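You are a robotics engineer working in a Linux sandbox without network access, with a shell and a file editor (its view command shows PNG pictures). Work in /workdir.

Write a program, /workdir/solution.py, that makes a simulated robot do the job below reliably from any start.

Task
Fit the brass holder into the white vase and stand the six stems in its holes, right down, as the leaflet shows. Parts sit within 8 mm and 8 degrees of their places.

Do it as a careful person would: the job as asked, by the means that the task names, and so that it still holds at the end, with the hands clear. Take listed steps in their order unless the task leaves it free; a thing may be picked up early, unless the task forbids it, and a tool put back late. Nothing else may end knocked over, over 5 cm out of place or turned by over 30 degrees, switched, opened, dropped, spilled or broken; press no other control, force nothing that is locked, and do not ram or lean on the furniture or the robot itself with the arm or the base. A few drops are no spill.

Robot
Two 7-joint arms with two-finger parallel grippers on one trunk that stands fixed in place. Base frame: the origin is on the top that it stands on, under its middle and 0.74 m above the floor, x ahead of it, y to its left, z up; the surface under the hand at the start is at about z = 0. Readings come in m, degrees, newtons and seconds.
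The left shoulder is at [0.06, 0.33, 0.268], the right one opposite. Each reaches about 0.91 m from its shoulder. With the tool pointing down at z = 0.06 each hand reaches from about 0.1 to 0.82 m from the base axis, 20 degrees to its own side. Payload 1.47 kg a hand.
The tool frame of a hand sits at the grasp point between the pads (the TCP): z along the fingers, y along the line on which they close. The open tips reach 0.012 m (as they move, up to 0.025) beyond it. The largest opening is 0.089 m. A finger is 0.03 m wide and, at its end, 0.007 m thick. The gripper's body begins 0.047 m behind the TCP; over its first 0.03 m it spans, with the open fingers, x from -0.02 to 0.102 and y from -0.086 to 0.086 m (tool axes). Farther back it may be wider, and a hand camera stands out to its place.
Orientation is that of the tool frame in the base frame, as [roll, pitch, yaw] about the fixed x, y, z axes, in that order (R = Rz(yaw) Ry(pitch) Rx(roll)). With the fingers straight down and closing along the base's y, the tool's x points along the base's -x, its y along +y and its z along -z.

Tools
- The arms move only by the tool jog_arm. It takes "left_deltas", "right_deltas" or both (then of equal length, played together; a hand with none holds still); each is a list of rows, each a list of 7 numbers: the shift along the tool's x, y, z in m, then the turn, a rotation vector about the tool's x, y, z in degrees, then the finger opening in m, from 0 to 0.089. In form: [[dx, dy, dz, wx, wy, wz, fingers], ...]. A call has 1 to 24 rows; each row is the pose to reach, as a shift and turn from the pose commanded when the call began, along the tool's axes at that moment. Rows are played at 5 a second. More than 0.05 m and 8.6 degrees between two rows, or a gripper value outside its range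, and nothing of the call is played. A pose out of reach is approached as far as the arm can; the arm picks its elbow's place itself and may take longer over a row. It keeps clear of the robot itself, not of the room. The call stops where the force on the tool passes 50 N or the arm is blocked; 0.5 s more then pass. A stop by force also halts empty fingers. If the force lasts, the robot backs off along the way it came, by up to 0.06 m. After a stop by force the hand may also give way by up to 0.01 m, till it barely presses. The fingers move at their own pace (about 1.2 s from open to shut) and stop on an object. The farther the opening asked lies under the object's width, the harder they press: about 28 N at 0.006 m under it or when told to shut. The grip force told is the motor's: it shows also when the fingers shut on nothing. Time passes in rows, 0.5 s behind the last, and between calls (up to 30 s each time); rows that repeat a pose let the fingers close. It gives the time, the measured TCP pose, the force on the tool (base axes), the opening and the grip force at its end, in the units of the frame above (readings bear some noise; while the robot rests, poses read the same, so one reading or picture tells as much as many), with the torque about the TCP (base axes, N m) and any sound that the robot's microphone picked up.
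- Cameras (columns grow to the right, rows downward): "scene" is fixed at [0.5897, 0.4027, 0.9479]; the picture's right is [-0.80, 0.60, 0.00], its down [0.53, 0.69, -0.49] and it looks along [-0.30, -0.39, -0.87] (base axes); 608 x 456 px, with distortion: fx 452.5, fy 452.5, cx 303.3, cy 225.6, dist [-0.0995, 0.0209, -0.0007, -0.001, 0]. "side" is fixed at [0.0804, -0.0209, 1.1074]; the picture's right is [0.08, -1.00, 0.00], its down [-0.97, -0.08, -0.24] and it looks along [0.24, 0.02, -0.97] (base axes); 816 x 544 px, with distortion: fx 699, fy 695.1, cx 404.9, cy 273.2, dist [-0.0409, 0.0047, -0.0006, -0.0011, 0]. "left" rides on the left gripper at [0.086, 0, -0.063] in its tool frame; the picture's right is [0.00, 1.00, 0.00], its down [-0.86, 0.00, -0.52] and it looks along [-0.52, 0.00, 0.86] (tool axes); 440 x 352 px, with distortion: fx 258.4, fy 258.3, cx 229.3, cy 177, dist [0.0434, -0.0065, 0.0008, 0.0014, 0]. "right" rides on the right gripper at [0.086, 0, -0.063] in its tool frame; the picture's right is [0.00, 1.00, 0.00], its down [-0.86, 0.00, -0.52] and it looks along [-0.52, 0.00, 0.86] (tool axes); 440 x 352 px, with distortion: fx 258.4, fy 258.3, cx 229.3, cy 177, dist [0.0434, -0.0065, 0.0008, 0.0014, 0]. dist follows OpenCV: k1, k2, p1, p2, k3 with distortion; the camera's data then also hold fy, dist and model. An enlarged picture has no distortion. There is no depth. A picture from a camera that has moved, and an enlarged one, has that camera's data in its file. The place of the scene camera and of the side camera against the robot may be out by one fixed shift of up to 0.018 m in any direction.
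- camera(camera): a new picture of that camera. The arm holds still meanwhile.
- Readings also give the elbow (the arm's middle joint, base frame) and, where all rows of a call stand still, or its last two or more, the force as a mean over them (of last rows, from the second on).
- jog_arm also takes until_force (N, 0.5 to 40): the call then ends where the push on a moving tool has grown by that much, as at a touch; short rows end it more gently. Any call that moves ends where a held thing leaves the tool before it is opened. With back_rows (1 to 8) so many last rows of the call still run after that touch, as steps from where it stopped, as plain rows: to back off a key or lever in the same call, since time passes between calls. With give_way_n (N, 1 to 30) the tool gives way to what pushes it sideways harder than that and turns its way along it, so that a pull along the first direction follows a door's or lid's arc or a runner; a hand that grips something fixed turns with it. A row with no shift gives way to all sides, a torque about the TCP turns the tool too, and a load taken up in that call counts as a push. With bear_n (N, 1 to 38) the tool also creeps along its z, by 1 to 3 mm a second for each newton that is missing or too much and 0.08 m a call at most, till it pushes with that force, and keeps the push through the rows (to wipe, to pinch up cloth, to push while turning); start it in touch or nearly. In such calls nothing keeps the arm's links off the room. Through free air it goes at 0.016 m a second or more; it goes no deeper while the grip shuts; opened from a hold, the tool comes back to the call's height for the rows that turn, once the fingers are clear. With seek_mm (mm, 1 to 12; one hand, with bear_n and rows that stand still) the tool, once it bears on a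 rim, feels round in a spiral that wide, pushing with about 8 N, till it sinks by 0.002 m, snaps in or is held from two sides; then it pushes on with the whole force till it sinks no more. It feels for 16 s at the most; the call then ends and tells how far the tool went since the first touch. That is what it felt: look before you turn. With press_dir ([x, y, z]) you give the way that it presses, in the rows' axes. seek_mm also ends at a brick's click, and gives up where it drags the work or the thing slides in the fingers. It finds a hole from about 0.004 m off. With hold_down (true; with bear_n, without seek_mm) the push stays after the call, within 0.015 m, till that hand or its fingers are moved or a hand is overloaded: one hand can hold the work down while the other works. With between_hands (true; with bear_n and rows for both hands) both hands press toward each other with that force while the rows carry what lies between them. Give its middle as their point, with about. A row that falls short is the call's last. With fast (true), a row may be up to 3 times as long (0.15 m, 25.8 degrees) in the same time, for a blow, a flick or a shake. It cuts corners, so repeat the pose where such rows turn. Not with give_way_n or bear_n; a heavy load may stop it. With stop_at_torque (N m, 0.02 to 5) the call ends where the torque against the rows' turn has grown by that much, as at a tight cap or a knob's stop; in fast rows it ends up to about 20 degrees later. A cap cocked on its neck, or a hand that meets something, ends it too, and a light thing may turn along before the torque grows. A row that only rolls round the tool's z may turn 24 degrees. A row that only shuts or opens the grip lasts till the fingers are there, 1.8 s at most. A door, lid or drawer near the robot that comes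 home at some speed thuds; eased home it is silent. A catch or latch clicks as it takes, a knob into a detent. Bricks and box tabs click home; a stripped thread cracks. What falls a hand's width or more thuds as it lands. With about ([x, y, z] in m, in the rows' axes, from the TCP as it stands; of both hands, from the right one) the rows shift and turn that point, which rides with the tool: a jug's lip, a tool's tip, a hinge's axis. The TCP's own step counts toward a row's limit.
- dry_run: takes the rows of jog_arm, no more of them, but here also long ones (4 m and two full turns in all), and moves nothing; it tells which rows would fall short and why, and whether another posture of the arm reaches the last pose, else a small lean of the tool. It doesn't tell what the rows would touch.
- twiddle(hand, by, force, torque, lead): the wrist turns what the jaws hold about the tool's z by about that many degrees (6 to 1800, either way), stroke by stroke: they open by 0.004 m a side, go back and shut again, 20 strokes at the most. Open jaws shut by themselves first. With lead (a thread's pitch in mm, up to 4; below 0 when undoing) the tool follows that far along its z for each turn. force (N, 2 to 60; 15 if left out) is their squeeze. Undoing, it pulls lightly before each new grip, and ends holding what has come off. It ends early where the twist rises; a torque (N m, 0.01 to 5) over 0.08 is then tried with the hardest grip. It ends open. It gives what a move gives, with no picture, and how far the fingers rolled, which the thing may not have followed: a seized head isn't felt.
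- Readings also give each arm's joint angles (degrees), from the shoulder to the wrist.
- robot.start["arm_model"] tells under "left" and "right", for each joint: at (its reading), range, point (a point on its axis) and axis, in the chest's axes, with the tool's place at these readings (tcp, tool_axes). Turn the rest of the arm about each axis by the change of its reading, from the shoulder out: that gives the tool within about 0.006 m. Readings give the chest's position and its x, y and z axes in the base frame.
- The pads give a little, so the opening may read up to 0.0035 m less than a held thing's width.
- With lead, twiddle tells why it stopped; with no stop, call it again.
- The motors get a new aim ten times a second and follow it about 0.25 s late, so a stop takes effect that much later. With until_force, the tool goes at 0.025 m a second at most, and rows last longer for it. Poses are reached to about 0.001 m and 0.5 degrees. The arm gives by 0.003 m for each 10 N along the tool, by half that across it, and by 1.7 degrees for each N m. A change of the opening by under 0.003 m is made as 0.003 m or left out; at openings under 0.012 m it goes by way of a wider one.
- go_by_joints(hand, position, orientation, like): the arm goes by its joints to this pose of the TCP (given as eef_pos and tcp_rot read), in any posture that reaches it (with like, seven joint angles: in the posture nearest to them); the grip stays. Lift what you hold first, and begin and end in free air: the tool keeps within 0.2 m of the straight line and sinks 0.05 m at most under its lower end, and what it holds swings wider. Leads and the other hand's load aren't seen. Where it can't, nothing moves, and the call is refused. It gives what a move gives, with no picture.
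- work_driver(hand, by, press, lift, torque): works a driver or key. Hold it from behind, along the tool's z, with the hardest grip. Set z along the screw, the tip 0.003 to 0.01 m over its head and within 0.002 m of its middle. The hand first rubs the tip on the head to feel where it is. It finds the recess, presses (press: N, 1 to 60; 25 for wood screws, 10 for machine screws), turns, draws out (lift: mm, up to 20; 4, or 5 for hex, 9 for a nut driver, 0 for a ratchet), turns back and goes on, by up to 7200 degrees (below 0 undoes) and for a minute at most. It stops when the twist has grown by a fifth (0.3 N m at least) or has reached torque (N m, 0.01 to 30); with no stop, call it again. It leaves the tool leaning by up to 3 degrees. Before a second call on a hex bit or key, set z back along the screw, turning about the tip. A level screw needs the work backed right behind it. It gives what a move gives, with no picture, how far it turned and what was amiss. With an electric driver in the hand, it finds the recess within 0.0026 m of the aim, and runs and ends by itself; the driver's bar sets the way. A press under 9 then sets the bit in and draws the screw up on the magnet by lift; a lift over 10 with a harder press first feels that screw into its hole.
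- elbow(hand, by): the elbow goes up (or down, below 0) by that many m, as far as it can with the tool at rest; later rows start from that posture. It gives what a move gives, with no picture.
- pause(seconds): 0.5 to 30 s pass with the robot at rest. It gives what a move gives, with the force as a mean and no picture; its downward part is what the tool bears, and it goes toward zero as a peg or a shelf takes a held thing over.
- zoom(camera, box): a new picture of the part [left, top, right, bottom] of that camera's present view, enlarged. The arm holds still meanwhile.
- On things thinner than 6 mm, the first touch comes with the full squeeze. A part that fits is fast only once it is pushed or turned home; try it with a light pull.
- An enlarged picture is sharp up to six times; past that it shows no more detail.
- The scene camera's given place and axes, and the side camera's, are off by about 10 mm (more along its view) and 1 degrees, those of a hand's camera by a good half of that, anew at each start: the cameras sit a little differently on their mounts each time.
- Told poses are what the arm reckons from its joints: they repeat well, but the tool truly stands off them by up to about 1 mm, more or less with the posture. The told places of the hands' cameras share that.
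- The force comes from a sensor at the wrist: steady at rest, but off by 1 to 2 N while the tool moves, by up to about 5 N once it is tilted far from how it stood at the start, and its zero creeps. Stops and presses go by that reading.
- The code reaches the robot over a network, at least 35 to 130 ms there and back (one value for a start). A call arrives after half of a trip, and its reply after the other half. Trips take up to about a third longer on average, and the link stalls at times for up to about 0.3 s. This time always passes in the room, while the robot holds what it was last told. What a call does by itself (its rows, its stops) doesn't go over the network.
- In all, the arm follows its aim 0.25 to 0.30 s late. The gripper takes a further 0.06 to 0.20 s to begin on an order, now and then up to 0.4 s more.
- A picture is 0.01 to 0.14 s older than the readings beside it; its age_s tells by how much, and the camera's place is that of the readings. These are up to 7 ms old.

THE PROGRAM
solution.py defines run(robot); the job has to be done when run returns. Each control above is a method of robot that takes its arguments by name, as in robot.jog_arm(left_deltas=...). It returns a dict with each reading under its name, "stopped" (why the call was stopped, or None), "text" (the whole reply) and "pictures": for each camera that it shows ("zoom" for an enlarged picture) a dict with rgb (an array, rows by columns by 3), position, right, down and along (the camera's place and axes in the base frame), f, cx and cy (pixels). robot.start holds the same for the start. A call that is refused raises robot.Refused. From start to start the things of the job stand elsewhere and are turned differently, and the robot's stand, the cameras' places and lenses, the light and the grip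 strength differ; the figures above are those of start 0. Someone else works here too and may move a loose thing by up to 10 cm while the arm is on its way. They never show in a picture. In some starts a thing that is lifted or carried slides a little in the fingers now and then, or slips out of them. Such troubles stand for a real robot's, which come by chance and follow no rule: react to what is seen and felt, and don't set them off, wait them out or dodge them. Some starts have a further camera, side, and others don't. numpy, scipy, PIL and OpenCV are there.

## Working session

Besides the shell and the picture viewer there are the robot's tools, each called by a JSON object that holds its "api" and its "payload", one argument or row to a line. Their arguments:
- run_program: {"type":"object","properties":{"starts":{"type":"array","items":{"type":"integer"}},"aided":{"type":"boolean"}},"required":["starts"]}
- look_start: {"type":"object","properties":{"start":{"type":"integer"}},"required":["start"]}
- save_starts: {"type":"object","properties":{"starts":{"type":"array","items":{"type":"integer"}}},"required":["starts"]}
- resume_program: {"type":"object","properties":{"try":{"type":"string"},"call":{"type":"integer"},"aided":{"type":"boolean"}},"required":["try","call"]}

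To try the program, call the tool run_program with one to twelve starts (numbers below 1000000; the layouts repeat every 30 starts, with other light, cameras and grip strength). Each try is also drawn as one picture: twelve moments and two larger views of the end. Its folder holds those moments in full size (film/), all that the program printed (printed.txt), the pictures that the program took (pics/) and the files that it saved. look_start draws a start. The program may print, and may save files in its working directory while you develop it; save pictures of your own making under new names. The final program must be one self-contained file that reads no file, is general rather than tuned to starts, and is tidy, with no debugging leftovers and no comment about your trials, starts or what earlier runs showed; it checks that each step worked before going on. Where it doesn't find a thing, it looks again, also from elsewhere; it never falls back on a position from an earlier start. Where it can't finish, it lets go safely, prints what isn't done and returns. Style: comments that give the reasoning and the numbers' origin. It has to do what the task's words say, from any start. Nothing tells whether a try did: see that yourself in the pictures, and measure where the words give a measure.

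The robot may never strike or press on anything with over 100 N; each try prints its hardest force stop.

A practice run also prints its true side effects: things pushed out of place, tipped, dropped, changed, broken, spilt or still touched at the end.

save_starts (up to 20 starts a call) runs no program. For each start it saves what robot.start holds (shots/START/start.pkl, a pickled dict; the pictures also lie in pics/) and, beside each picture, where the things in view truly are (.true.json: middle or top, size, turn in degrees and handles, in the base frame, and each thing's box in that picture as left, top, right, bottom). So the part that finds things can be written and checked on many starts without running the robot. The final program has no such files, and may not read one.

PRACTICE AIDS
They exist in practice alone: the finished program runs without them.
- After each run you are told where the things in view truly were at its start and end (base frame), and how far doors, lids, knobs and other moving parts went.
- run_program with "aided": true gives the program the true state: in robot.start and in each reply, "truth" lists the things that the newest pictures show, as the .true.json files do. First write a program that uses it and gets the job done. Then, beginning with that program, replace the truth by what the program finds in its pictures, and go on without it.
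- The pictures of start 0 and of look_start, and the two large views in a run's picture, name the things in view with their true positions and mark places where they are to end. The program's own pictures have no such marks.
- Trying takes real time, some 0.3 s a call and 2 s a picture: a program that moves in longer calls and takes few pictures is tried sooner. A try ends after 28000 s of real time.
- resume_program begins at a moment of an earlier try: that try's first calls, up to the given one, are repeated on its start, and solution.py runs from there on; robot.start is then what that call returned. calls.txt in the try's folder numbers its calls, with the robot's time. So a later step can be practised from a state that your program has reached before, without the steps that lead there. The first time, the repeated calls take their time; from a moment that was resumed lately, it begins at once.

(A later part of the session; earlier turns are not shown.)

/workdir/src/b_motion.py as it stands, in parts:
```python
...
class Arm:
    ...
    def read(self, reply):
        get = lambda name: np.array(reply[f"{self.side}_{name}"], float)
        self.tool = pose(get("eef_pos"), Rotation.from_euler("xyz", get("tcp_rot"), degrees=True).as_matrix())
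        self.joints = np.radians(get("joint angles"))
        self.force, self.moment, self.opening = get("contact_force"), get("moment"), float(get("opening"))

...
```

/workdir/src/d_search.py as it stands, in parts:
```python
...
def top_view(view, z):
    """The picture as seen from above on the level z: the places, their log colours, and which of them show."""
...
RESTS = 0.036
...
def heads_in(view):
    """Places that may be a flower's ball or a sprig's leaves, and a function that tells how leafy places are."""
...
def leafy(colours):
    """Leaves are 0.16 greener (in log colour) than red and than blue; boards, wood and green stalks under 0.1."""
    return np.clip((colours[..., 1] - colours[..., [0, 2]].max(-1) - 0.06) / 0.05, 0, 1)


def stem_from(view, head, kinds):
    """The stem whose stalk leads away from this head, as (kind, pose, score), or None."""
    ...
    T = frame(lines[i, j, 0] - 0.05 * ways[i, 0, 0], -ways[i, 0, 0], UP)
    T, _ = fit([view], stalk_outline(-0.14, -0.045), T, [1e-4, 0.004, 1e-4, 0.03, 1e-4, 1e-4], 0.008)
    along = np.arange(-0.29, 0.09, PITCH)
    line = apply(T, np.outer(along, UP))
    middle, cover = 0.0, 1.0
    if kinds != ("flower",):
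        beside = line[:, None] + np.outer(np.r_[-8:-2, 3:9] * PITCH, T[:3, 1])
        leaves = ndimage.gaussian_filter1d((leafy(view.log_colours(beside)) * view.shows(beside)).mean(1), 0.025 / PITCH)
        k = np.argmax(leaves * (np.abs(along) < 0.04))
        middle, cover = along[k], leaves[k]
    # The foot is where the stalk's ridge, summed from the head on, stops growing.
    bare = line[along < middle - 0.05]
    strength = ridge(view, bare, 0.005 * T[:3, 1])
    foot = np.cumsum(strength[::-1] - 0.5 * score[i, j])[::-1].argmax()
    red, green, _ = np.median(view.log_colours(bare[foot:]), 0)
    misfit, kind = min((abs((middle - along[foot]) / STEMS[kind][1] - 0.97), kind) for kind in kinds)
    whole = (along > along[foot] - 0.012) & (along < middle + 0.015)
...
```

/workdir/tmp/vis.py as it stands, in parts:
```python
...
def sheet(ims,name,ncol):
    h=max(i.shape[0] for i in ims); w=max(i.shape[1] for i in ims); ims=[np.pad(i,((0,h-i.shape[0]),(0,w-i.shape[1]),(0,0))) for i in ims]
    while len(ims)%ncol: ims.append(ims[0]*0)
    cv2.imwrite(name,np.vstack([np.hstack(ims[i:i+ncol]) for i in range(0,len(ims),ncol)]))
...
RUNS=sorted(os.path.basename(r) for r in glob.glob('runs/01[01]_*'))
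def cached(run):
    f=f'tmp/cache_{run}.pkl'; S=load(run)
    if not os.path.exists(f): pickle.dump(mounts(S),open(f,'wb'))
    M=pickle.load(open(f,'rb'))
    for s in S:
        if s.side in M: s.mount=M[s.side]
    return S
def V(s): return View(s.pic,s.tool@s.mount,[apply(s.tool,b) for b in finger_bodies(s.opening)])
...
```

```bash
cd /workdir; cat src/dev.py; cat src/aided.py
```

```text
import pickle as _pickle
np.set_printoptions(suppress=True, linewidth=200)
def log(*a):
    with open('log.txt', 'a') as f: print(*a, file=f)
class Recorder:
    """Development only: keeps every reply (without its pixels) with the number of the call."""
    def __init__(s, robot):
        s.robot, s.start, s.Refused, s.n, s.calls, s.tag = robot, robot.start, robot.Refused, 0, [], None
        s.keep('start', {}, robot.start)
    def keep(s, name, kw, r):
        r = dict(r)
        r['pictures'] = {k: {a: b for a, b in p.items() if a != 'rgb'} for k, p in r.get('pictures', {}).items()}
        s.calls.append(dict(n=s.n, name=name, kw=kw, reply=r, tag=s.tag))
    def save(s):
        _pickle.dump(s.calls, open('record.pkl', 'wb'))
    def __getattr__(s, name):
        def call(**kw):
            s.n += 1
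            r = getattr(s.robot, name)(**kw)
            s.keep(name, kw, r)
            return r
        return call
def why(arm, q, close=None, tips=None, other=None):
    T, links = arm.chain.links(q); links = links[0]; out = []
    body, tp = carried(T[0], BODY), carried(T[0], arm.tips() if tips is None else tips)
    for pre, B in (('L', links), ('B', body), ('T', tp)):
        for i, b in enumerate(B):
            b = b[None]
            out.append((round(float(gaps(b, arm.other.balls(other))), 3), pre + str(i), 'other'))
            if pre == 'L' and i < 2: continue
            if pre != 'L': out.append((round(float(gaps(b, links[:7])) + 0.02, 3), pre + str(i), 'self'))
            elif i >= 7: out.append((round(float(gaps(b, links[:2])) + 0.02, 3), pre + str(i), 'self'))
            for n, t in arm.room.things.items():
                if not (pre == 'T' and close and n in close): out.append((round(float(gaps(b, t)), 3), pre + str(i), n))
            r = Room(); r.leaflet = arm.room.leaflet; r.things = {0: np.array([[9, 9, 9, 0.]])}
            out.append((round(float(r.gap(b, -1)), 3), pre + str(i), 'leaflet'))
            r.leaflet = None
            out.append((round(float(r.gap(b, 0.055 if close is None or pre == 'L' else 0.015 if pre == 'B' else -1)), 3), pre + str(i), 'floor'))
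            r.boxes = arm.room.boxes
            if not (pre == 'T' and close and 'vase' in close): out.append((round(float(r.gap(b, -1)), 3), pre + str(i), 'box'))
    return sorted(out, key=lambda o: o[0])[:3]

PAIRS = {"long": (2, 3), "flower": (1, 4), "short": (0, 5)}
LENGTH = {"long": 0.269, "flower": 0.205, "short": 0.204}
LEAN, HOLD = 40.0, 0.088
def grasp_of(lean):
    c, s = np.cos(np.radians(lean)), np.sin(np.radians(lean))
    return frame((0, 0, HOLD), (-c, 0, -s), (s, 0, -c)) @ pose((0, 0, -0.012))
DOWN = np.diag([-1., 1, -1])
def stem_balls(kind):
    n = LENGTH[kind]
    if kind == 'flower':
        return np.r_[beads((0, 0, 0.003), (0, 0, n - 0.03), 0.004, 14), [(0, 0, n - 0.012, 0.012)]]
    return np.r_[beads((0, 0, 0.003), (0, 0, n - 0.09), 0.004, 11), beads((0, 0, n - 0.072), (0, 0, n - 0.012), 0.019, 4)]
def kind_of(n): return 'long' if 'long' in n else 'short' if 'short' in n else 'flower' if 'flower' in n else None
def hole_pose(H, k, side=90):
    x, a, _ = HOLES[k]
    return H @ pose((x, 0, 0), turn((0, 1, 0), a)) @ spun(UP, side + (0 if x > 0 else 180))
SIDES = [90, -90, 105, -105, 75, -75, 60, -60, 45, -45, 30, -30, 15, -15, 0]
def back(T, d): return T @ pose((0, 0, -d))
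def place_ways(H, k, grasp):
    ways = []
    for side in SIDES:
        at = lambda z: hole_pose(H, k, side) @ pose((0, 0, z)) @ grasp
        ways.append([at(0.006) @ pose((0.018, 0, -0.052)), at(0.006), at(-0.042), back(at(-0.042), 0.06)])
    return ways, [0.012 * abs(abs(s) - 90) for s in SIDES]
def pick_ways(S, GRASP):
    ways = []
    for roll in (0, 15, -15):
        for side in (0.05, -0.05):
            g = S @ spun(UP, roll) @ GRASP
            ways.append([shifted(g, 0.08 * UP + side * S[:3, 1]), shifted(g, 0.08 * UP), g, shifted(g, 0.09 * UP)])
    return ways, [0, 0, 1.5, 1.5, 1.5, 1.5]
def view_from(arm, at):
    arm.travel([[frame(at, -UP, heading(90 + y)) @ inverse(MOUNT)] for y in (0, 25, -25, 60, -60)], [0, 0.5, 0.5, 1.5, 1.5])
def zoom_on(robot, arm, P, z):
    c = apply(inverse(arm.tool @ arm.mount), P); u, v = 229.3 + 258.4 * c[0] / c[2], 177 + 258.4 * c[1] / c[2]
    a, b = 220 / z, 176 / z
    u = min(max(u, a), 440 - a); v = min(max(v, b), 352 - b)
    return robot.zoom(camera=arm.side, box=[round(u - a), round(v - b), round(u + a), round(v + b)])
def run(robot):
    robot = Recorder(robot)
    try: job(robot)
    except Trouble as e: print('TROUBLE', e)
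    finally: robot.save()
def job(robot):
    room = Room(); L = Arm(robot, 'left', room); R = Arm(robot, 'right', room); L.other = R; R.other = L
    known = {}; stems = []
    def note(r, tag=''):
        for t in r.get('truth') or []:
            k = kind_of(t['name'])
            if k is None:
                old = known.get(t['name'])
                if old and np.linalg.norm(np.subtract(old['centre'], t['centre'])) > 0.01: log('CHANGED', tag, t)
                known[t['name']] = t
        return r.get('truth') or []
    def shot(arm, tag, P=None, z=1):
        robot.tag = tag
        r = robot.camera(camera=arm.side) if P is None else zoom_on(robot, arm, P, z)
        robot.tag = None
        arm.pic = list(r['pictures'].values())[0]; arm.view = View(arm.pic, arm.tool @ arm.mount)
        return note(r, tag)
    get = lambda n: [t for k, t in known.items() if n in k][0]
    def lying(t):
        k = kind_of(t['name']); d = heading(t['yaw'] + 90)
        return frame(np.array(t['centre']) - d * LENGTH[k] / 2, d, UP)
    T0 = note(robot.start)
    lf = get('leaflet'); ax = heading(lf['yaw'] + 90)
    room.leaflet = frame(np.array([*lf['centre'][:2], 0]) - 0.0965 * ax, UP, ax)
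    def vase():
        v = get('white'); V = frame([*v['centre'][:2], 0], UP, heading(v['yaw']))
        room.boxes['vase'] = (shifted(V, 0.05 * UP), (0.168, 0.056, 0.1)); return V
    V = vase()
    for arm in (L, R):
        T, q = fit([View(robot.start['pictures'][arm.side], MOUNT)], finger_outline, np.eye(4), [0.006] * 3 + [0.008] * 3, 0.02)
        arm.mount = inverse(T) @ MOUNT; vs = []
        for y in (-0.045, 0.045): shot(arm, 'finger_open', apply(arm.tool, (0, y, -0.003)), 3); vs.append(View(arm.pic, MOUNT))
        T, q2 = fit(vs, finger_outline, T, [0.002] * 3 + [0.01] * 3, 0.004, 0.0001)
        arm.mount = inverse(T) @ MOUNT; log('MOUNT', arm.side, round(q, 2), round(q2, 2), (T[:3, 3] * 1000).round(1))
    seen = list(T0)
    for arm, spots in ((L, [(0.38, 0.10, 0.42), (0.38, 0.30, 0.42)]), (R, [(0.40, -0.12, 0.42), (0.38, -0.33, 0.42), (0.36, -0.53, 0.42)])):
        for at in spots:
            view_from(arm, at); seen += shot(arm, 'survey')
        if arm is L: L.park()
    todo = {}
    for t in seen:
        if kind_of(t['name']) and not any(np.linalg.norm(np.subtract(t['centre'], o['centre'])) < 0.01 for o in todo.values()):
            todo[len(todo)] = t
    log('stems', len(todo))
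    for i, t in todo.items(): room.things[i] = carried(lying(t), stem_balls(kind_of(t['name'])))
    for attempt in range(4):
        h = get('holder'); H = frame([*h['centre'][:2], h['centre'][2] + 0.023], UP, heading(h['yaw']))
        G = [H @ pose((0, 0, 0.011), turn(UP, y) @ DOWN) for y in (0, 180)]
        ways = [[g @ pose((0, s, -0.1)), back(g, 0.1), g] for g in G for s in (0.06, -0.06)]
        R.jog(grip=0.072)
        w = ways[R.travel(ways, close=())]
        shot(R, 'holder_side'); va = R.view; R.jog(w[1], rest=1); shot(R, 'holder_over')
        if np.linalg.norm(np.subtract(get('holder')['centre'], h['centre'])) > 0.004: continue
        Hm, q = fit([va, R.view], holder_outline, H, [0.004] * 3 + [0.06, 0.08, 0.04]); log('HFIT', q, (inverse(H) @ Hm).round(4)[:3])
        g = Hm @ inverse(H) @ w[2]; R.jog(back(g, 0.05))
        R.jog(g, rest=1); shot(R, 'holder_around'); R.jog(grip=0.0); shot(R, 'holder_gripped'); R.jog(shifted(g, 0.12 * UP))
        held = inverse(g) @ Hm
        def inhand_holder(tag):
            T, q = fit([R.view], holder_outline, R.tool @ held, [0.005, 0.001, 0.005, 0.04, 0.1, 0.02]); T = inverse(R.tool) @ T
            log('HELD', tag, round(q, 2), ((inverse(held) @ T)[:3, 3] * 1000).round(1), Rotation.from_matrix((inverse(held) @ T)[:3, :3]).as_rotvec(degrees=True).round(1), R.opening); return T
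        shot(R, 'holder_lifted'); log('holder lifted', get('holder')); inhand_holder('lifted')
        if R.opening < 0.04: continue
        R.load = beads((-0.06, 0, 0.035), (0.06, 0, 0.035), 0.035, 5)
        for again in range(3):
            V = vase()
            G = [V @ pose((0, 0, 0.099 + 0.011), turn(UP, y) @ DOWN) for y in (0, 180)]
            ways = [[g @ pose((0.015, s, -0.13)), g @ pose((0.015, -s, -0.13)), back(g, 0.06), g] for g in G for s in (0.115, -0.115)]
            w = ways[R.travel(ways, close=('vase',))]
            shot(R, 'vase_a'); va = R.view; inhand_holder('a'); R.jog(w[1], rest=1); shot(R, 'vase_b'); now = inhand_holder('b')
            if distance(vase(), V) < 0.004: break
        log('holder carried', get('holder'), R.tool[:3, 3], R.opening)
        if R.opening < 0.04: R.load = NOTHING; continue
        Vm, q = fit([va, R.view], vase_outline, shifted(V, 0.085 * UP), [0.004, 0.004, 0.001, 0.002, 0.002, 0.04]); log('VFIT', q, ((inverse(V) @ Vm)[:3, 3] * 1000).round(1))
        seat = min([frame([*Vm[:2, 3], 0.099], UP, s * Vm[:3, 0]) @ inverse(now) for s in (1, -1)], key=lambda g: angle_between(g, w[3]))
        R.jog(shifted(seat, 0.06 * UP)); R.jog(shifted(seat, 0.037 * UP), rest=1); shot(R, 'holder_pre'); log('holder pre', get('holder'), get('white')); inhand_holder('pre')
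        R.jog(shifted(seat, -0.006 * UP), step=0.004, until_force=15)
        log('SEAT', (R.tool[:3, 3] - seat[:3, 3]) * 1000)
        if R.tool[2, 3] > seat[2, 3] + 0.004:
            log('JAMMED'); R.jog(back(R.aim, 0.002)); R.jog(rest=4, bear_n=12, seek_mm=3)
        R.jog(grip=0.075); R.load = NOTHING; R.jog(shifted(R.aim, 0.1 * UP)); shot(R, 'holder_seated')
        log('holder seated', get('holder'), get('white'))
        break
    def holder():
        V = vase(); return shifted(V, 0.099 * UP)
    last = R; free = list(range(6))
    def cheapest(arm, ways, extra, **setting):
        found = arm.postures(ways, near=READY, other=ASIDE, **setting)
        return min([c + extra[w] for c, w, _ in found], default=99)
    for kind, holes in PAIRS.items():
        balls = stem_balls(kind)
        H = holder(); ids = [i for i, t in todo.items() if kind_of(t['name']) == kind]
        options = []
        for lean, penalty in ((40, 0), (30, 1.5), (45, 1.5)):
            GRASP = grasp_of(lean); tips = np.r_[finger_balls(0.02), carried(inverse(GRASP), balls)]
            place = {}
            for k in holes:
                sibling = 5 - k; room.things['sibling'] = carried(hole_pose(H, sibling) @ pose((0, 0, -0.04)), balls)
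                for arm in (L, R): place[arm, k] = cheapest(arm, *place_ways(H, k, GRASP), close=('vase',), tips=tips)
            room.things['sibling'] = np.concatenate([carried(hole_pose(H, k) @ pose((0, 0, -0.04)), balls) for k in holes])
            pick = {(arm, i): cheapest(arm, *pick_ways(lying(todo[i]), GRASP), close=(i,), tips=finger_balls(0.03)) for arm in (L, R) for i in ids}
            del room.things['sibling']
            log('costs', kind, lean, {(a.side[0], k): round(c, 1) for (a, k), c in place.items()}, {(a.side[0], k): round(c, 1) for (a, k), c in pick.items()})
            options += [(pick[arm, i] + place[arm, k] + penalty, arm.side, i, k, lean) for arm in (L, R) for i in ids for k in holes]
            plans = [[min(o for o in options if o[2:4] == (i, k)) for i, k in zip(ids, hs)] for hs in (holes, holes[::-1])]
            plan = min(plans, key=lambda p: sum(s[0] for s in p))
            if max(s[0] for s in plan) < 11: break
        for _, side, i, k, lean in sorted(plan, key=lambda s: s[1] != last.side):
            GRASP = grasp_of(lean)
            arm = L if side == 'left' else R
            if last is not arm: last.park()
            last = arm
            for attempt in range(3):
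                t = todo[i]; S = lying(t)
                arm.jog(grip=0.03)
                ways, extra = pick_ways(S, GRASP); w = ways[arm.travel(ways, extra, close=(i,))]
                shot(arm, 'stem_side'); arm.jog(w[1], rest=1); T = shot(arm, 'stem_over')
                T += note(robot.camera(camera='scene'))
                same = [o for o in T if o['name'] == t['name'] and o['tilt'] > 60 and not any(j != i and np.linalg.norm(np.subtract(o['centre'], p['centre'])) < 0.005 for j, p in todo.items())]
                if same and np.linalg.norm(np.subtract(same[0]['centre'], t['centre'])) > 0.004:
                    log('STEM MOVED', t, same[0]); todo[i] = same[0]; room.things[i] = carried(lying(same[0]), balls); continue
                break
            arm.jog(w[2], rest=1); shot(arm, 'stem_around'); arm.jog(grip=0.0)
            mid = lambda: apply(arm.tool @ inverse(GRASP), (0, 0, 0.03))
            shot(arm, 'stem_gripped', mid(), 3); near = lambda: apply(arm.tool @ inverse(GRASP), (0, 0, 0.058)); shot(arm, 'six_gripped', near(), 6)
            del room.things[i], todo[i]
            arm.jog(w[3]); T = shot(arm, 'stem_lifted', mid(), 3); shot(arm, 'six_lifted', near(), 6)
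            def inhand(T, tag):
                E = arm.tool @ inverse(GRASP)
                near = sorted([o for o in T if o['name'] == t['name']], key=lambda o: np.linalg.norm(apply(inverse(E), o['centre']) - (0, 0, LENGTH[kind] / 2)))
                if near: log('INHAND', tag, kind, ((apply(inverse(E), near[0]['centre']) - (0, 0, LENGTH[kind] / 2)) * 1000).round(1), 'tilt', near[0]['tilt'], round(np.degrees(np.arccos(E[2, 2])), 1), 'op', arm.opening, near[0] if arm.opening < 0.002 else '')
            inhand(T, 'lifted')
            arm.load = carried(inverse(GRASP), balls)
            for again in range(3):
                if arm.opening < 0.002: break
                H = holder(); ways, extra = place_ways(H, k, GRASP); j = arm.travel(ways, extra, close=('vase',)); w = ways[j]
                T = shot(arm, 'hole_look'); inhand(T, 'look')
                if distance(holder(), H) < 0.003: break
            if arm.opening < 0.002:
                log('DROPPED', [o for o in note(robot.camera(camera='scene')) if o['name'] == t['name']]); arm.load = NOTHING
                arm.jog(grip=OPEN); view_from(arm, (0.34, -0.3 if arm is R else 0.15, 0.45)); shot(arm, 'search'); continue
            M = hole_pose(H, k, SIDES[j]); log('SIDE', (SIDES[j], lean) if lean != 40 else SIDES[j])
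            shot(arm, 'hole_zoom', H[:3, 3], 1.6); shot(arm, 'stem_zoom', mid(), 3); shot(arm, 'six_look', near(), 6)
            arm.jog(w[1], rest=1); inhand(shot(arm, 'hole_pre', M[:3, 3], 2.5), 'pre'); shot(arm, 'six_pre', near(), 6)
            arm.jog(M @ pose((0, 0, -0.052)) @ GRASP, step=0.004, until_force=4)
            log('DEPTH', kind, k, (inverse(M) @ arm.tool @ inverse(GRASP))[:3, 3].round(4))
            inhand(shot(arm, 'hole_in'), 'in')
            arm.jog(grip=0.02); arm.load = NOTHING; arm.jog(back(arm.aim, 0.06)); shot(arm, 'hole_out')
            room.things['hole', k] = carried(M @ pose((0, 0, -0.04)), balls)
    last.park()
    for t in note(robot.camera(camera='scene')): log(t)
```

```bash
cd /workdir; cat tmp/vis.py; cat tmp/t8.py; cat tmp/rec.py; cat tmp/ls.py
```

```text
import sys,pickle,glob,os,time; sys.path.insert(0,'tmp')
exec(open('src/a_head.py').read()); exec(open('src/c_vision.py').read()); np.set_printoptions(suppress=True,precision=2,linewidth=200)
from rec import *
def draw(view,T,edges,name=None,scale=2,im=None,col=(0,0,255)):
    if im is None: im=cv2.resize(view.rgb[...,::-1].astype(np.uint8),None,fx=scale,fy=scale,interpolation=cv2.INTER_CUBIC)
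    for u,v in view.project(apply(T,edges[:,:3])): cv2.circle(im,(int(((u+.5)*scale-.5)*16),int(((v+.5)*scale-.5)*16)),12,col,-1,cv2.LINE_AA,4)
    if name: cv2.imwrite(name,im)
    return im
def six(T): return np.r_[T[:3,3]*1000,Rotation.from_matrix(T[:3,:3]).as_rotvec(degrees=True)]
def matches(view,T,E,reach=0.0012):
    """indices of samples, and measured points (world) on their edges"""
    idx=np.flatnonzero(view.shows(apply(T,E[:,:3]))); off=np.linspace(-reach*2,reach*2,161)
    h,J=contrasts(view,T,E[idx],off); h=h[:,40:121]; off=off[40:121]; k=h.argmax(1); r=np.arange(len(k)); ok=(k>0)&(k<80)&(h.max(1)>12); k=k.clip(1,79)
    d=off[k]+(off[1]-off[0])*(h[r,k+1]-h[r,k-1])/np.maximum(2*(2*h[r,k]-h[r,k+1]-h[r,k-1]),1e-6)
    return idx[ok],apply(T,E[idx,:3]+J[:,:3]*d[:,None])[ok],d[ok]
def sheet(ims,name,ncol):
    h=max(i.shape[0] for i in ims); w=max(i.shape[1] for i in ims); ims=[np.pad(i,((0,h-i.shape[0]),(0,w-i.shape[1]),(0,0))) for i in ims]
    while len(ims)%ncol: ims.append(ims[0]*0)
    cv2.imwrite(name,np.vstack([np.hstack(ims[i:i+ncol]) for i in range(0,len(ims),ncol)]))
def mounts(S):
    M={}
    for side in ('left','right'):
        v=[View(s.pic,MOUNT) for s in S if s.side==side and s.tag=='start']
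        T,q=fit(v,finger_outline,np.eye(4),[0.006]*3+[0.008]*3,0.02)
        v=[View(s.pic,MOUNT) for s in S if s.side==side and s.tag=='finger_open']
        T2,q2=fit(v,finger_outline,T,[0.002]*3+[0.01]*3,0.004,0.0001)
        M[side]=inverse(T2)@MOUNT
        if VERB: print(side,six(inverse(MOUNT)@inverse(T)@MOUNT),round(q,2),six(inverse(MOUNT)@M[side]),round(q2,2))
    return M
VERB=True
def true_holder(t):
    return frame(np.array(t['centre'])+(0,0,0.023),UP,heading(t['yaw']))
def true_vase(t):
    return frame([*t['centre'][:2],0.085],UP,heading(t['yaw']))
exec(open('src/d_search.py').read().replace('def matches','def matches')); import functools
RUNS=sorted(os.path.basename(r) for r in glob.glob('runs/01[01]_*'))
def cached(run):
    f=f'tmp/cache_{run}.pkl'; S=load(run)
    if not os.path.exists(f): pickle.dump(mounts(S),open(f,'wb'))
    M=pickle.load(open(f,'rb'))
    for s in S:
        if s.side in M: s.mount=M[s.side]
    return S
def V(s): return View(s.pic,s.tool@s.mount,[apply(s.tool,b) for b in finger_bodies(s.opening)])
def first(S,n):
    for s in S:
        if s.thing(n): return s.thing(n)
def off(T,U):
    U=min([U,U@spun(UP,180)],key=lambda U:angle_between(T,U)); return six(inverse(U)@T)
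VERB=False
DEBUG=False
def kind_of(n): return 'long' if 'long' in n else 'short' if 'short' in n else 'flower' if 'flower' in n else None
def lying(t):
    k = kind_of(t['name']); d = heading(t['yaw'] + 90)
    return frame(np.array(t['centre']) - d * STEMS[k][0] / 2, d, UP)
def all_stems(S):
    o={}
    for s in S:
        if s.tag in('survey','start'):
            for t in s.truth:
                if kind_of(t['name']): o[tuple(np.round(t['centre'],2))]=(kind_of(t['name']),lying(t))
    return list(o.values())
STATS=[]
exec(open('tmp/vis.py').read())
E=[]; G={'flower':[],'long':[],'short':[]}
for run in RUNS:
    S=cached(run); T=all_stems(S); n=[[] for _ in T]; bad=[]; t=time.time()
    for s in S:
        if s.tag=='survey':
            v=V(s)
            for head,kinds in heads_in(v):
                r=stem_from(v,head,kinds)
                if not r: continue
                kind,P,sc=r
                d=[distance(P,U)+0.002*angle_between(P,U) for k,U in T]; i=np.argmin(d)
                if d[i]<0.02 and T[i][0]==kind: n[i].append(round(float(sc),2)); E.append(six(inverse(T[i][1])@P)); G[kind].append(list(STATS))
                else: bad.append(f'\n     {s.file[-13:]} {kind} {P[:2,3]} {T[i][0]} {d[i]:.3f} {np.array(STATS)}')
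    print(run[4:],round(time.time()-t),' '.join(k[0][0]+str(len(x))+':'+str(max(x,default=0)) for k,x in zip(T,n)),*bad)
E=np.array(E); print(E.mean(0),E.std(0),np.abs(E).max(0))
for k,g in G.items(): print(k,np.percentile(g,[0,5,50,95,100],axis=0).T.round(2).tolist())
import pickle,glob,cv2,numpy as np,os
def load(run):
    """list of shots: dict(tag, side, pic, tool, opening, truth, file)"""
    from scipy.spatial.transform import Rotation
    calls=pickle.load(open(f'runs/{run}/record.pkl','rb'))
    files=sorted(f for f in glob.glob(f'runs/{run}/pics/*.png') if not os.path.basename(f).startswith('000_'))
    out=[]; state={}; k=0
    for c in calls:
        r=c['reply']
        for s in ('left','right'):
            if s+'_eef_pos' in r:
                T=np.eye(4); T[:3,3]=r[s+'_eef_pos']; T[:3,:3]=Rotation.from_euler('xyz',r[s+'_tcp_rot'],degrees=True).as_matrix()
                state[s]=(T,r[s+'_opening'])
        for name,p in r['pictures'].items():
            if c['name']=='start': f=f'runs/{run}/pics/000_{name}.png'; side=name
            else: f=files[k]; k+=1; side=c['kw']['camera']
            out.append(Shot(tag=c['tag'] or c['name'],side=side,meta=p,file=f,n=c['n'],truth=r.get('truth'),tool=state.get(side,(None,))[0],opening=state.get(side,(0,0))[1],run=run))
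    return out
class Shot:
    def __init__(s,**k): s.__dict__.update(k)
    @property
    def pic(s): return dict(s.meta,rgb=cv2.imread(s.file)[...,::-1].copy())
    def thing(s,n): 
        t=[t for t in s.truth or [] if n in t['name']]; return t[0] if t else None
exec(open('tmp/vis.py').read())
S=load(sys.argv[1]); tags=sys.argv[2].split(',')
fs=[s.file for s in S if s.tag in tags]
print(' '.join(fs))
```

```bash
cd /workdir; export OMP_NUM_THREADS=1 OPENBLAS_NUM_THREADS=1
python - <<'E'
s=open('src/d_search.py').read()
s=s.replace("k = np.argmax(leaves * (np.abs(along) < 0.04))","k = np.argmax(np.where(np.abs(along) < 0.04, leaves, -1))")
open('src/d_search.py','w').write(s)
E
time python tmp/t8.py
```

```text
start62 2 f2:0.99 l2:0.56 s3:0.83 f2:0.97 l0:0 s4:0.94 
     012_right.png short [ 0.42 -0.21] long 0.258 [ 0.43  0.12  0.09 -0.05]
start64 2 f2:0.99 l2:0.89 s4:0.89 f3:0.97 l2:0.69 s2:0.8 
     014_right.png short [ 0.23 -0.35] long 0.047 [ 0.76  0.09  0.25 -0.03]
start65 2 f2:0.97 l2:0.73 s2:0.7 f3:0.99 l1:0.56 s3:0.56 
     /006_left.png short [0.26 0.29] long 0.080 [ 0.65  0.1   0.14 -0.05] 
     012_right.png long [ 0.23 -0.29] long 0.022 [ 0.76  0.08  0.12 -0.03]
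start66 2 f1:0.95 l1:0.85 s3:0.71 f3:0.97 l2:0.94 s3:0.83 
     014_right.png short [ 0.55 -0.52] short 0.530 [ 0.5   0.09  0.08 -0.2 ]
start68 2 f2:0.97 l2:0.71 s4:0.73 f2:0.99 l2:0.79 s3:0.66 
     /008_left.png short [0.23 0.2 ] long 0.063 [0.81 0.01 0.14 0.01]
start69 2 f2:0.99 l1:0.73 s4:0.75 f2:0.99 l0:0 s3:0.98 
     /008_left.png long [0.2  0.22] long 0.021 [ 0.72  0.11  0.21 -0.08]
start70 2 f1:0.95 l2:0.53 s1:0.83 f2:0.95 l4:0.97 s1:0.75 
     014_right.png short [ 0.42 -0.35] long 0.187 [ 0.54  0.05  0.11 -0.15] 
     017_right.png short [ 0.47 -0.59] short 0.605 [ 0.84  0.13  0.09 -0.02]
start71 2 f1:0.97 l3:0.59 s2:0.61 f3:0.97 l2:0.97 s3:0.84
start72 2 f2:0.95 l2:0.74 s5:0.83 f2:0.97 l1:0.62 s1:0.71 
     /008_left.png long [0.22 0.24] long 0.028 [ 0.94  0.12  0.19 -0.01]
start73 2 f2:0.95 l1:0.76 s3:0.84 f2:0.97 l4:1.0 s2:0.54 
     012_right.png short [ 0.64 -0.11] flower 0.672 [ 0.61  0.04  0.1  -0.01]
start74 2 f2:0.95 l1:0.58 s2:0.73 f3:0.99 l1:0.94 s4:0.95
start75 2 f2:0.95 l2:0.76 s3:0.73 f3:0.97 l2:1.0 s3:0.99 
     014_right.png long [ 0.55 -0.52] short 0.599 [ 0.5   0.08  0.09 -0.15] 
     017_right.png long [ 0.55 -0.52] short 0.608 [ 0.49  0.1   0.12 -0.18]
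start76 2 f2:0.97 l2:0.69 s5:0.89 f2:0.95 l1:0.57 s4:0.94
start77 2 f2:0.97 l2:0.51 s3:0.7 f2:0.93 l2:0.92 s4:0.85 
     /008_left.png long [0.23 0.18] long 0.024 [ 0.72  0.11  0.18 -0.08]
start78 2 f2:0.97 l3:0.64 s2:0.66 f2:0.97 l1:0.97 s4:0.96
start79 2 f2:0.99 l3:0.52 s3:0.69 f2:0.99 l3:0.98 s3:0.96 
     012_right.png short [0.21 0.15] long 0.035 [ 0.58  0.09  0.18 -0.12]
start80 2 f2:0.99 l3:0.92 s4:0.89 f2:0.95 l1:0.54 s2:0.52
start81 2 f2:0.99 l1:0.88 s3:0.8 f1:0.99 l3:0.93 s2:0.87 
     /008_left.png long [0.22 0.21] long 0.023 [ 0.61  0.1   0.21 -0.05]
[-0.   -0.08 -0.07  0.01  0.   -0.  ] [0.   1.47 2.53 0.38 0.   0.  ] [ 0.    6.32 17.08  1.29  0.    0.  ]
flower [[0.99, 1.0, 1.0, 1.0, 1.0], [0.0, 0.0, 0.01, 0.04, 0.04], [1.0, 1.0, 1.0, 1.0, 1.0], [-0.01, 0.04, 0.07, 0.12, 0.13]]
long [[0.48, 0.5, 0.7, 1.0, 1.0], [0.0, 0.0, 0.02, 0.06, 0.09], [0.07, 0.12, 0.19, 0.25, 0.25], [-0.15, -0.14, -0.09, -0.03, 0.04]]
short [[0.44, 0.53, 0.74, 0.98, 1.0], [0.01, 0.01, 0.04, 0.08, 0.13], [0.05, 0.08, 0.18, 0.25, 0.26], [-0.17, -0.15, -0.1, -0.04, 0.0]]
real	0m33.855s
user	0m33.414s
sys	0m0.488s
```

```bash
cd /workdir; cat tmp/m.py; python tmp/m.py tmp/v.png 3 660 $(python tmp/ls.py 010_start62 survey); ls runs | tail -30
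```

```text
import cv2,numpy as np,sys
out=sys.argv[1]; ncol=int(sys.argv[2]); W=int(sys.argv[3])
ims=[]
for f in sys.argv[4:]:
    im=cv2.imread(f); s=W/im.shape[1]; im=cv2.resize(im,None,fx=s,fy=s,interpolation=cv2.INTER_AREA if s<1 else cv2.INTER_CUBIC)
    cv2.putText(im,f.split('/')[-1][:-4],(3,14),0,0.5,(0,0,255),1)
    ims.append(im)
H=max(i.shape[0] for i in ims)
ims=[np.pad(i,((0,H-i.shape[0]),(0,max(0,W-i.shape[1])),(0,0)))[:,:W] for i in ims]
while len(ims)%ncol: ims.append(ims[0]*0)
cv2.imwrite(out,np.vstack([np.hstack(ims[i:i+ncol]) for i in range(0,len(ims),ncol)]))
002_start1
004_start0
005_start3
006_start0
007_start0
008_start1
009_start32
009_start37
009_start41
010_start62
010_start64
010_start65
010_start66
010_start68
010_start69
011_start70
011_start71
011_start72
011_start73
011_start74
011_start75
011_start76
011_start77
011_start78
011_start79
011_start80
011_start81
012_start3
013_start3
```

View /workdir/tmp/v.png

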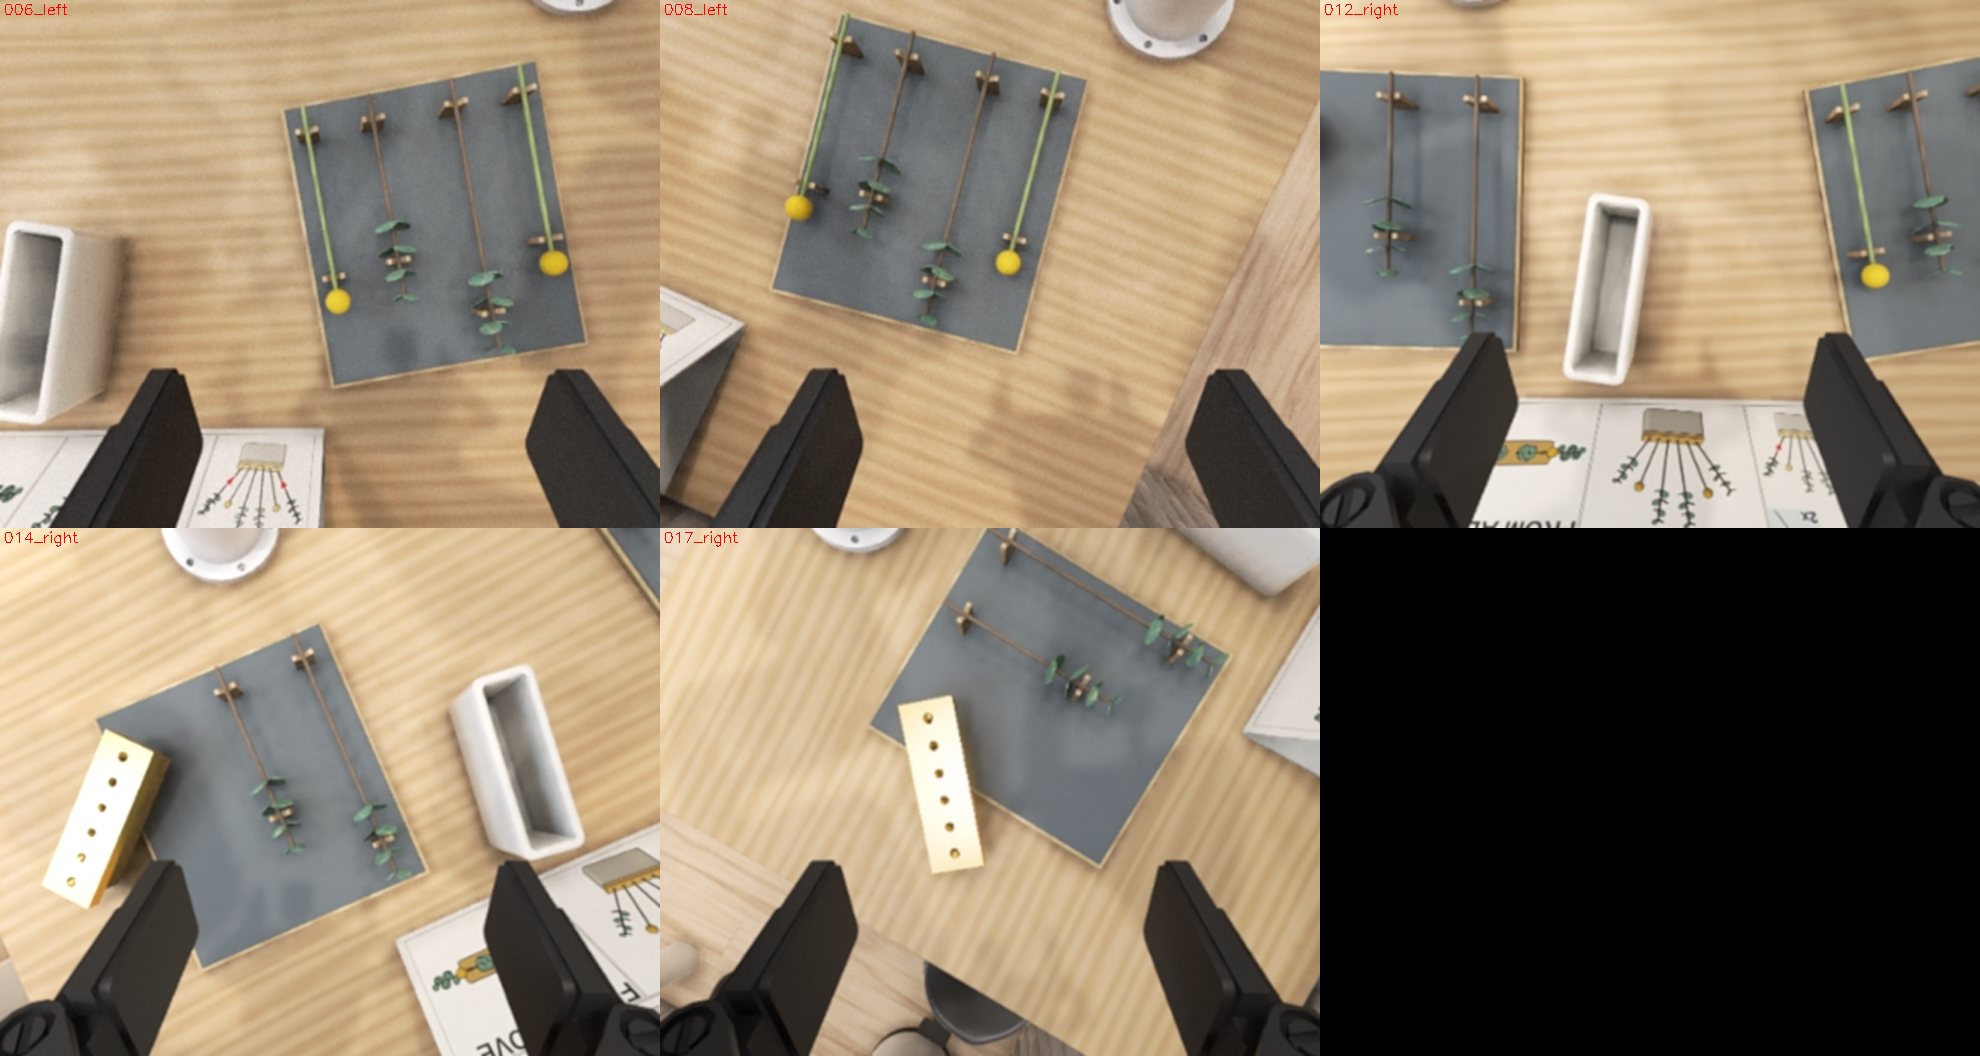

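```bash
cd /workdir; export OMP_NUM_THREADS=1 OPENBLAS_NUM_THREADS=1
cat > tmp/t10.py <<'E'
exec(open('tmp/vis.py').read())
DEBUG=True
ims=[]
for a in sys.argv[1:]:
    run,name=a.split(':')
    S=cached([r for r in RUNS if r.endswith('start'+run)][0])
    s=[s for s in S if name in s.file][0]; v=V(s); print(a)
    for head,kinds in heads_in(v):
        r=stem_from(v,head,kinds)
    places,colours,shown=top_view(v,RESTS)
    im=np.clip(np.exp(colours)-8,0,255).astype(np.uint8)[...,::-1]*shown[...,None]
    lf=(leafy(colours)*shown*255).astype(np.uint8)
    im=np.hstack([im,cv2.cvtColor(lf,cv2.COLOR_GRAY2BGR)])
    ims.append(cv2.resize(im[::-1,::-1],None,fx=1.3,fy=1.3))
sheet(ims,'tmp/v.png',2)
E
python tmp/t10.py 62:014_ 69:014_ 69:008_ 65:006_
```

```text
62:014_
   seed [ 0.59 -0.3   0.04] flower 0.34 0.052 True 1.0 -0.03205204
   seed [ 0.43 -0.31  0.04] long 0.61 0.056 True 0.16633949 0.010520935
   seed [ 0.36 -0.4   0.04] long 0.67 0.154 True 0.18120967 -0.10434532
   seed [ 0.59 -0.32  0.04] long 0.41 0.138 False 0.1065229 -0.16677189
69:014_
   seed [ 0.58 -0.14  0.04] flower 0.32 0.11 False 1.0 -0.0030097961
   seed [ 0.4  -0.31  0.04] long 0.67 0.05 True 0.18312821 0.044977188
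   seed [ 0.34 -0.4   0.04] long 0.84 0.114 True 0.17683883 -0.014362335
   seed [ 0.58 -0.12  0.04] long 0.3 0.052 True 0.08494689 -0.0098629
   seed [ 0.58 -0.16  0.04] long 0.32 0.136 False 0.08330255 -0.10446358
69:008_
   seed [0.37 0.07 0.04] flower 0.97 0.052 True 1.0 0.060701847
   seed [0.37 0.28 0.04] flower 1.0 0.188 True 1.0 0.06417227
   seed [0.39 0.22 0.04] long 0.72 0.196 True 0.2098833 -0.08131504
   seed [0.33 0.14 0.04] long 0.89 0.16 False 0.20173925 -0.10266638
   seed [0.3  0.08 0.04] long 0.59 0.108 True 0.0 0.038746834
65:006_
   seed [0.38 0.15 0.04] flower 1.0 0.194 True 1.0 0.1198473
   seed [0.38 0.36 0.04] flower 0.99 0.19 True 1.0 0.12508917
   seed [0.25 0.14 0.04] long 0.96 0.086 True 2.2703127e-06 0.11155939
   seed [0.33 0.36 0.04] long 0.94 0.176 True 0.0012179175 0.12112284
   seed [0.24 0.35 0.04] long 0.99 0.09 True 3.4608825e-06 0.12764883
   seed [0.32 0.14 0.04] long 1.0 0.174 True 0.000688453 0.12552023
   seed [0.38 0.29 0.04] long 0.73 0.222 True 0.13834837 -0.06580496
   seed [0.43 0.29 0.04] long 0.65 0.142 True 0.13817999 -0.051799774
   seed [0.36 0.21 0.04] long 0.87 0.116 True 0.12825803 0.041552544
   seed [0.32 0.21 0.04] long 0.67 0.158 True 0.13701011 -0.062130928
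   seed [ 0.54 -0.19  0.04] long 0.85 0.29 True 0.05918055 -0.19206285
```

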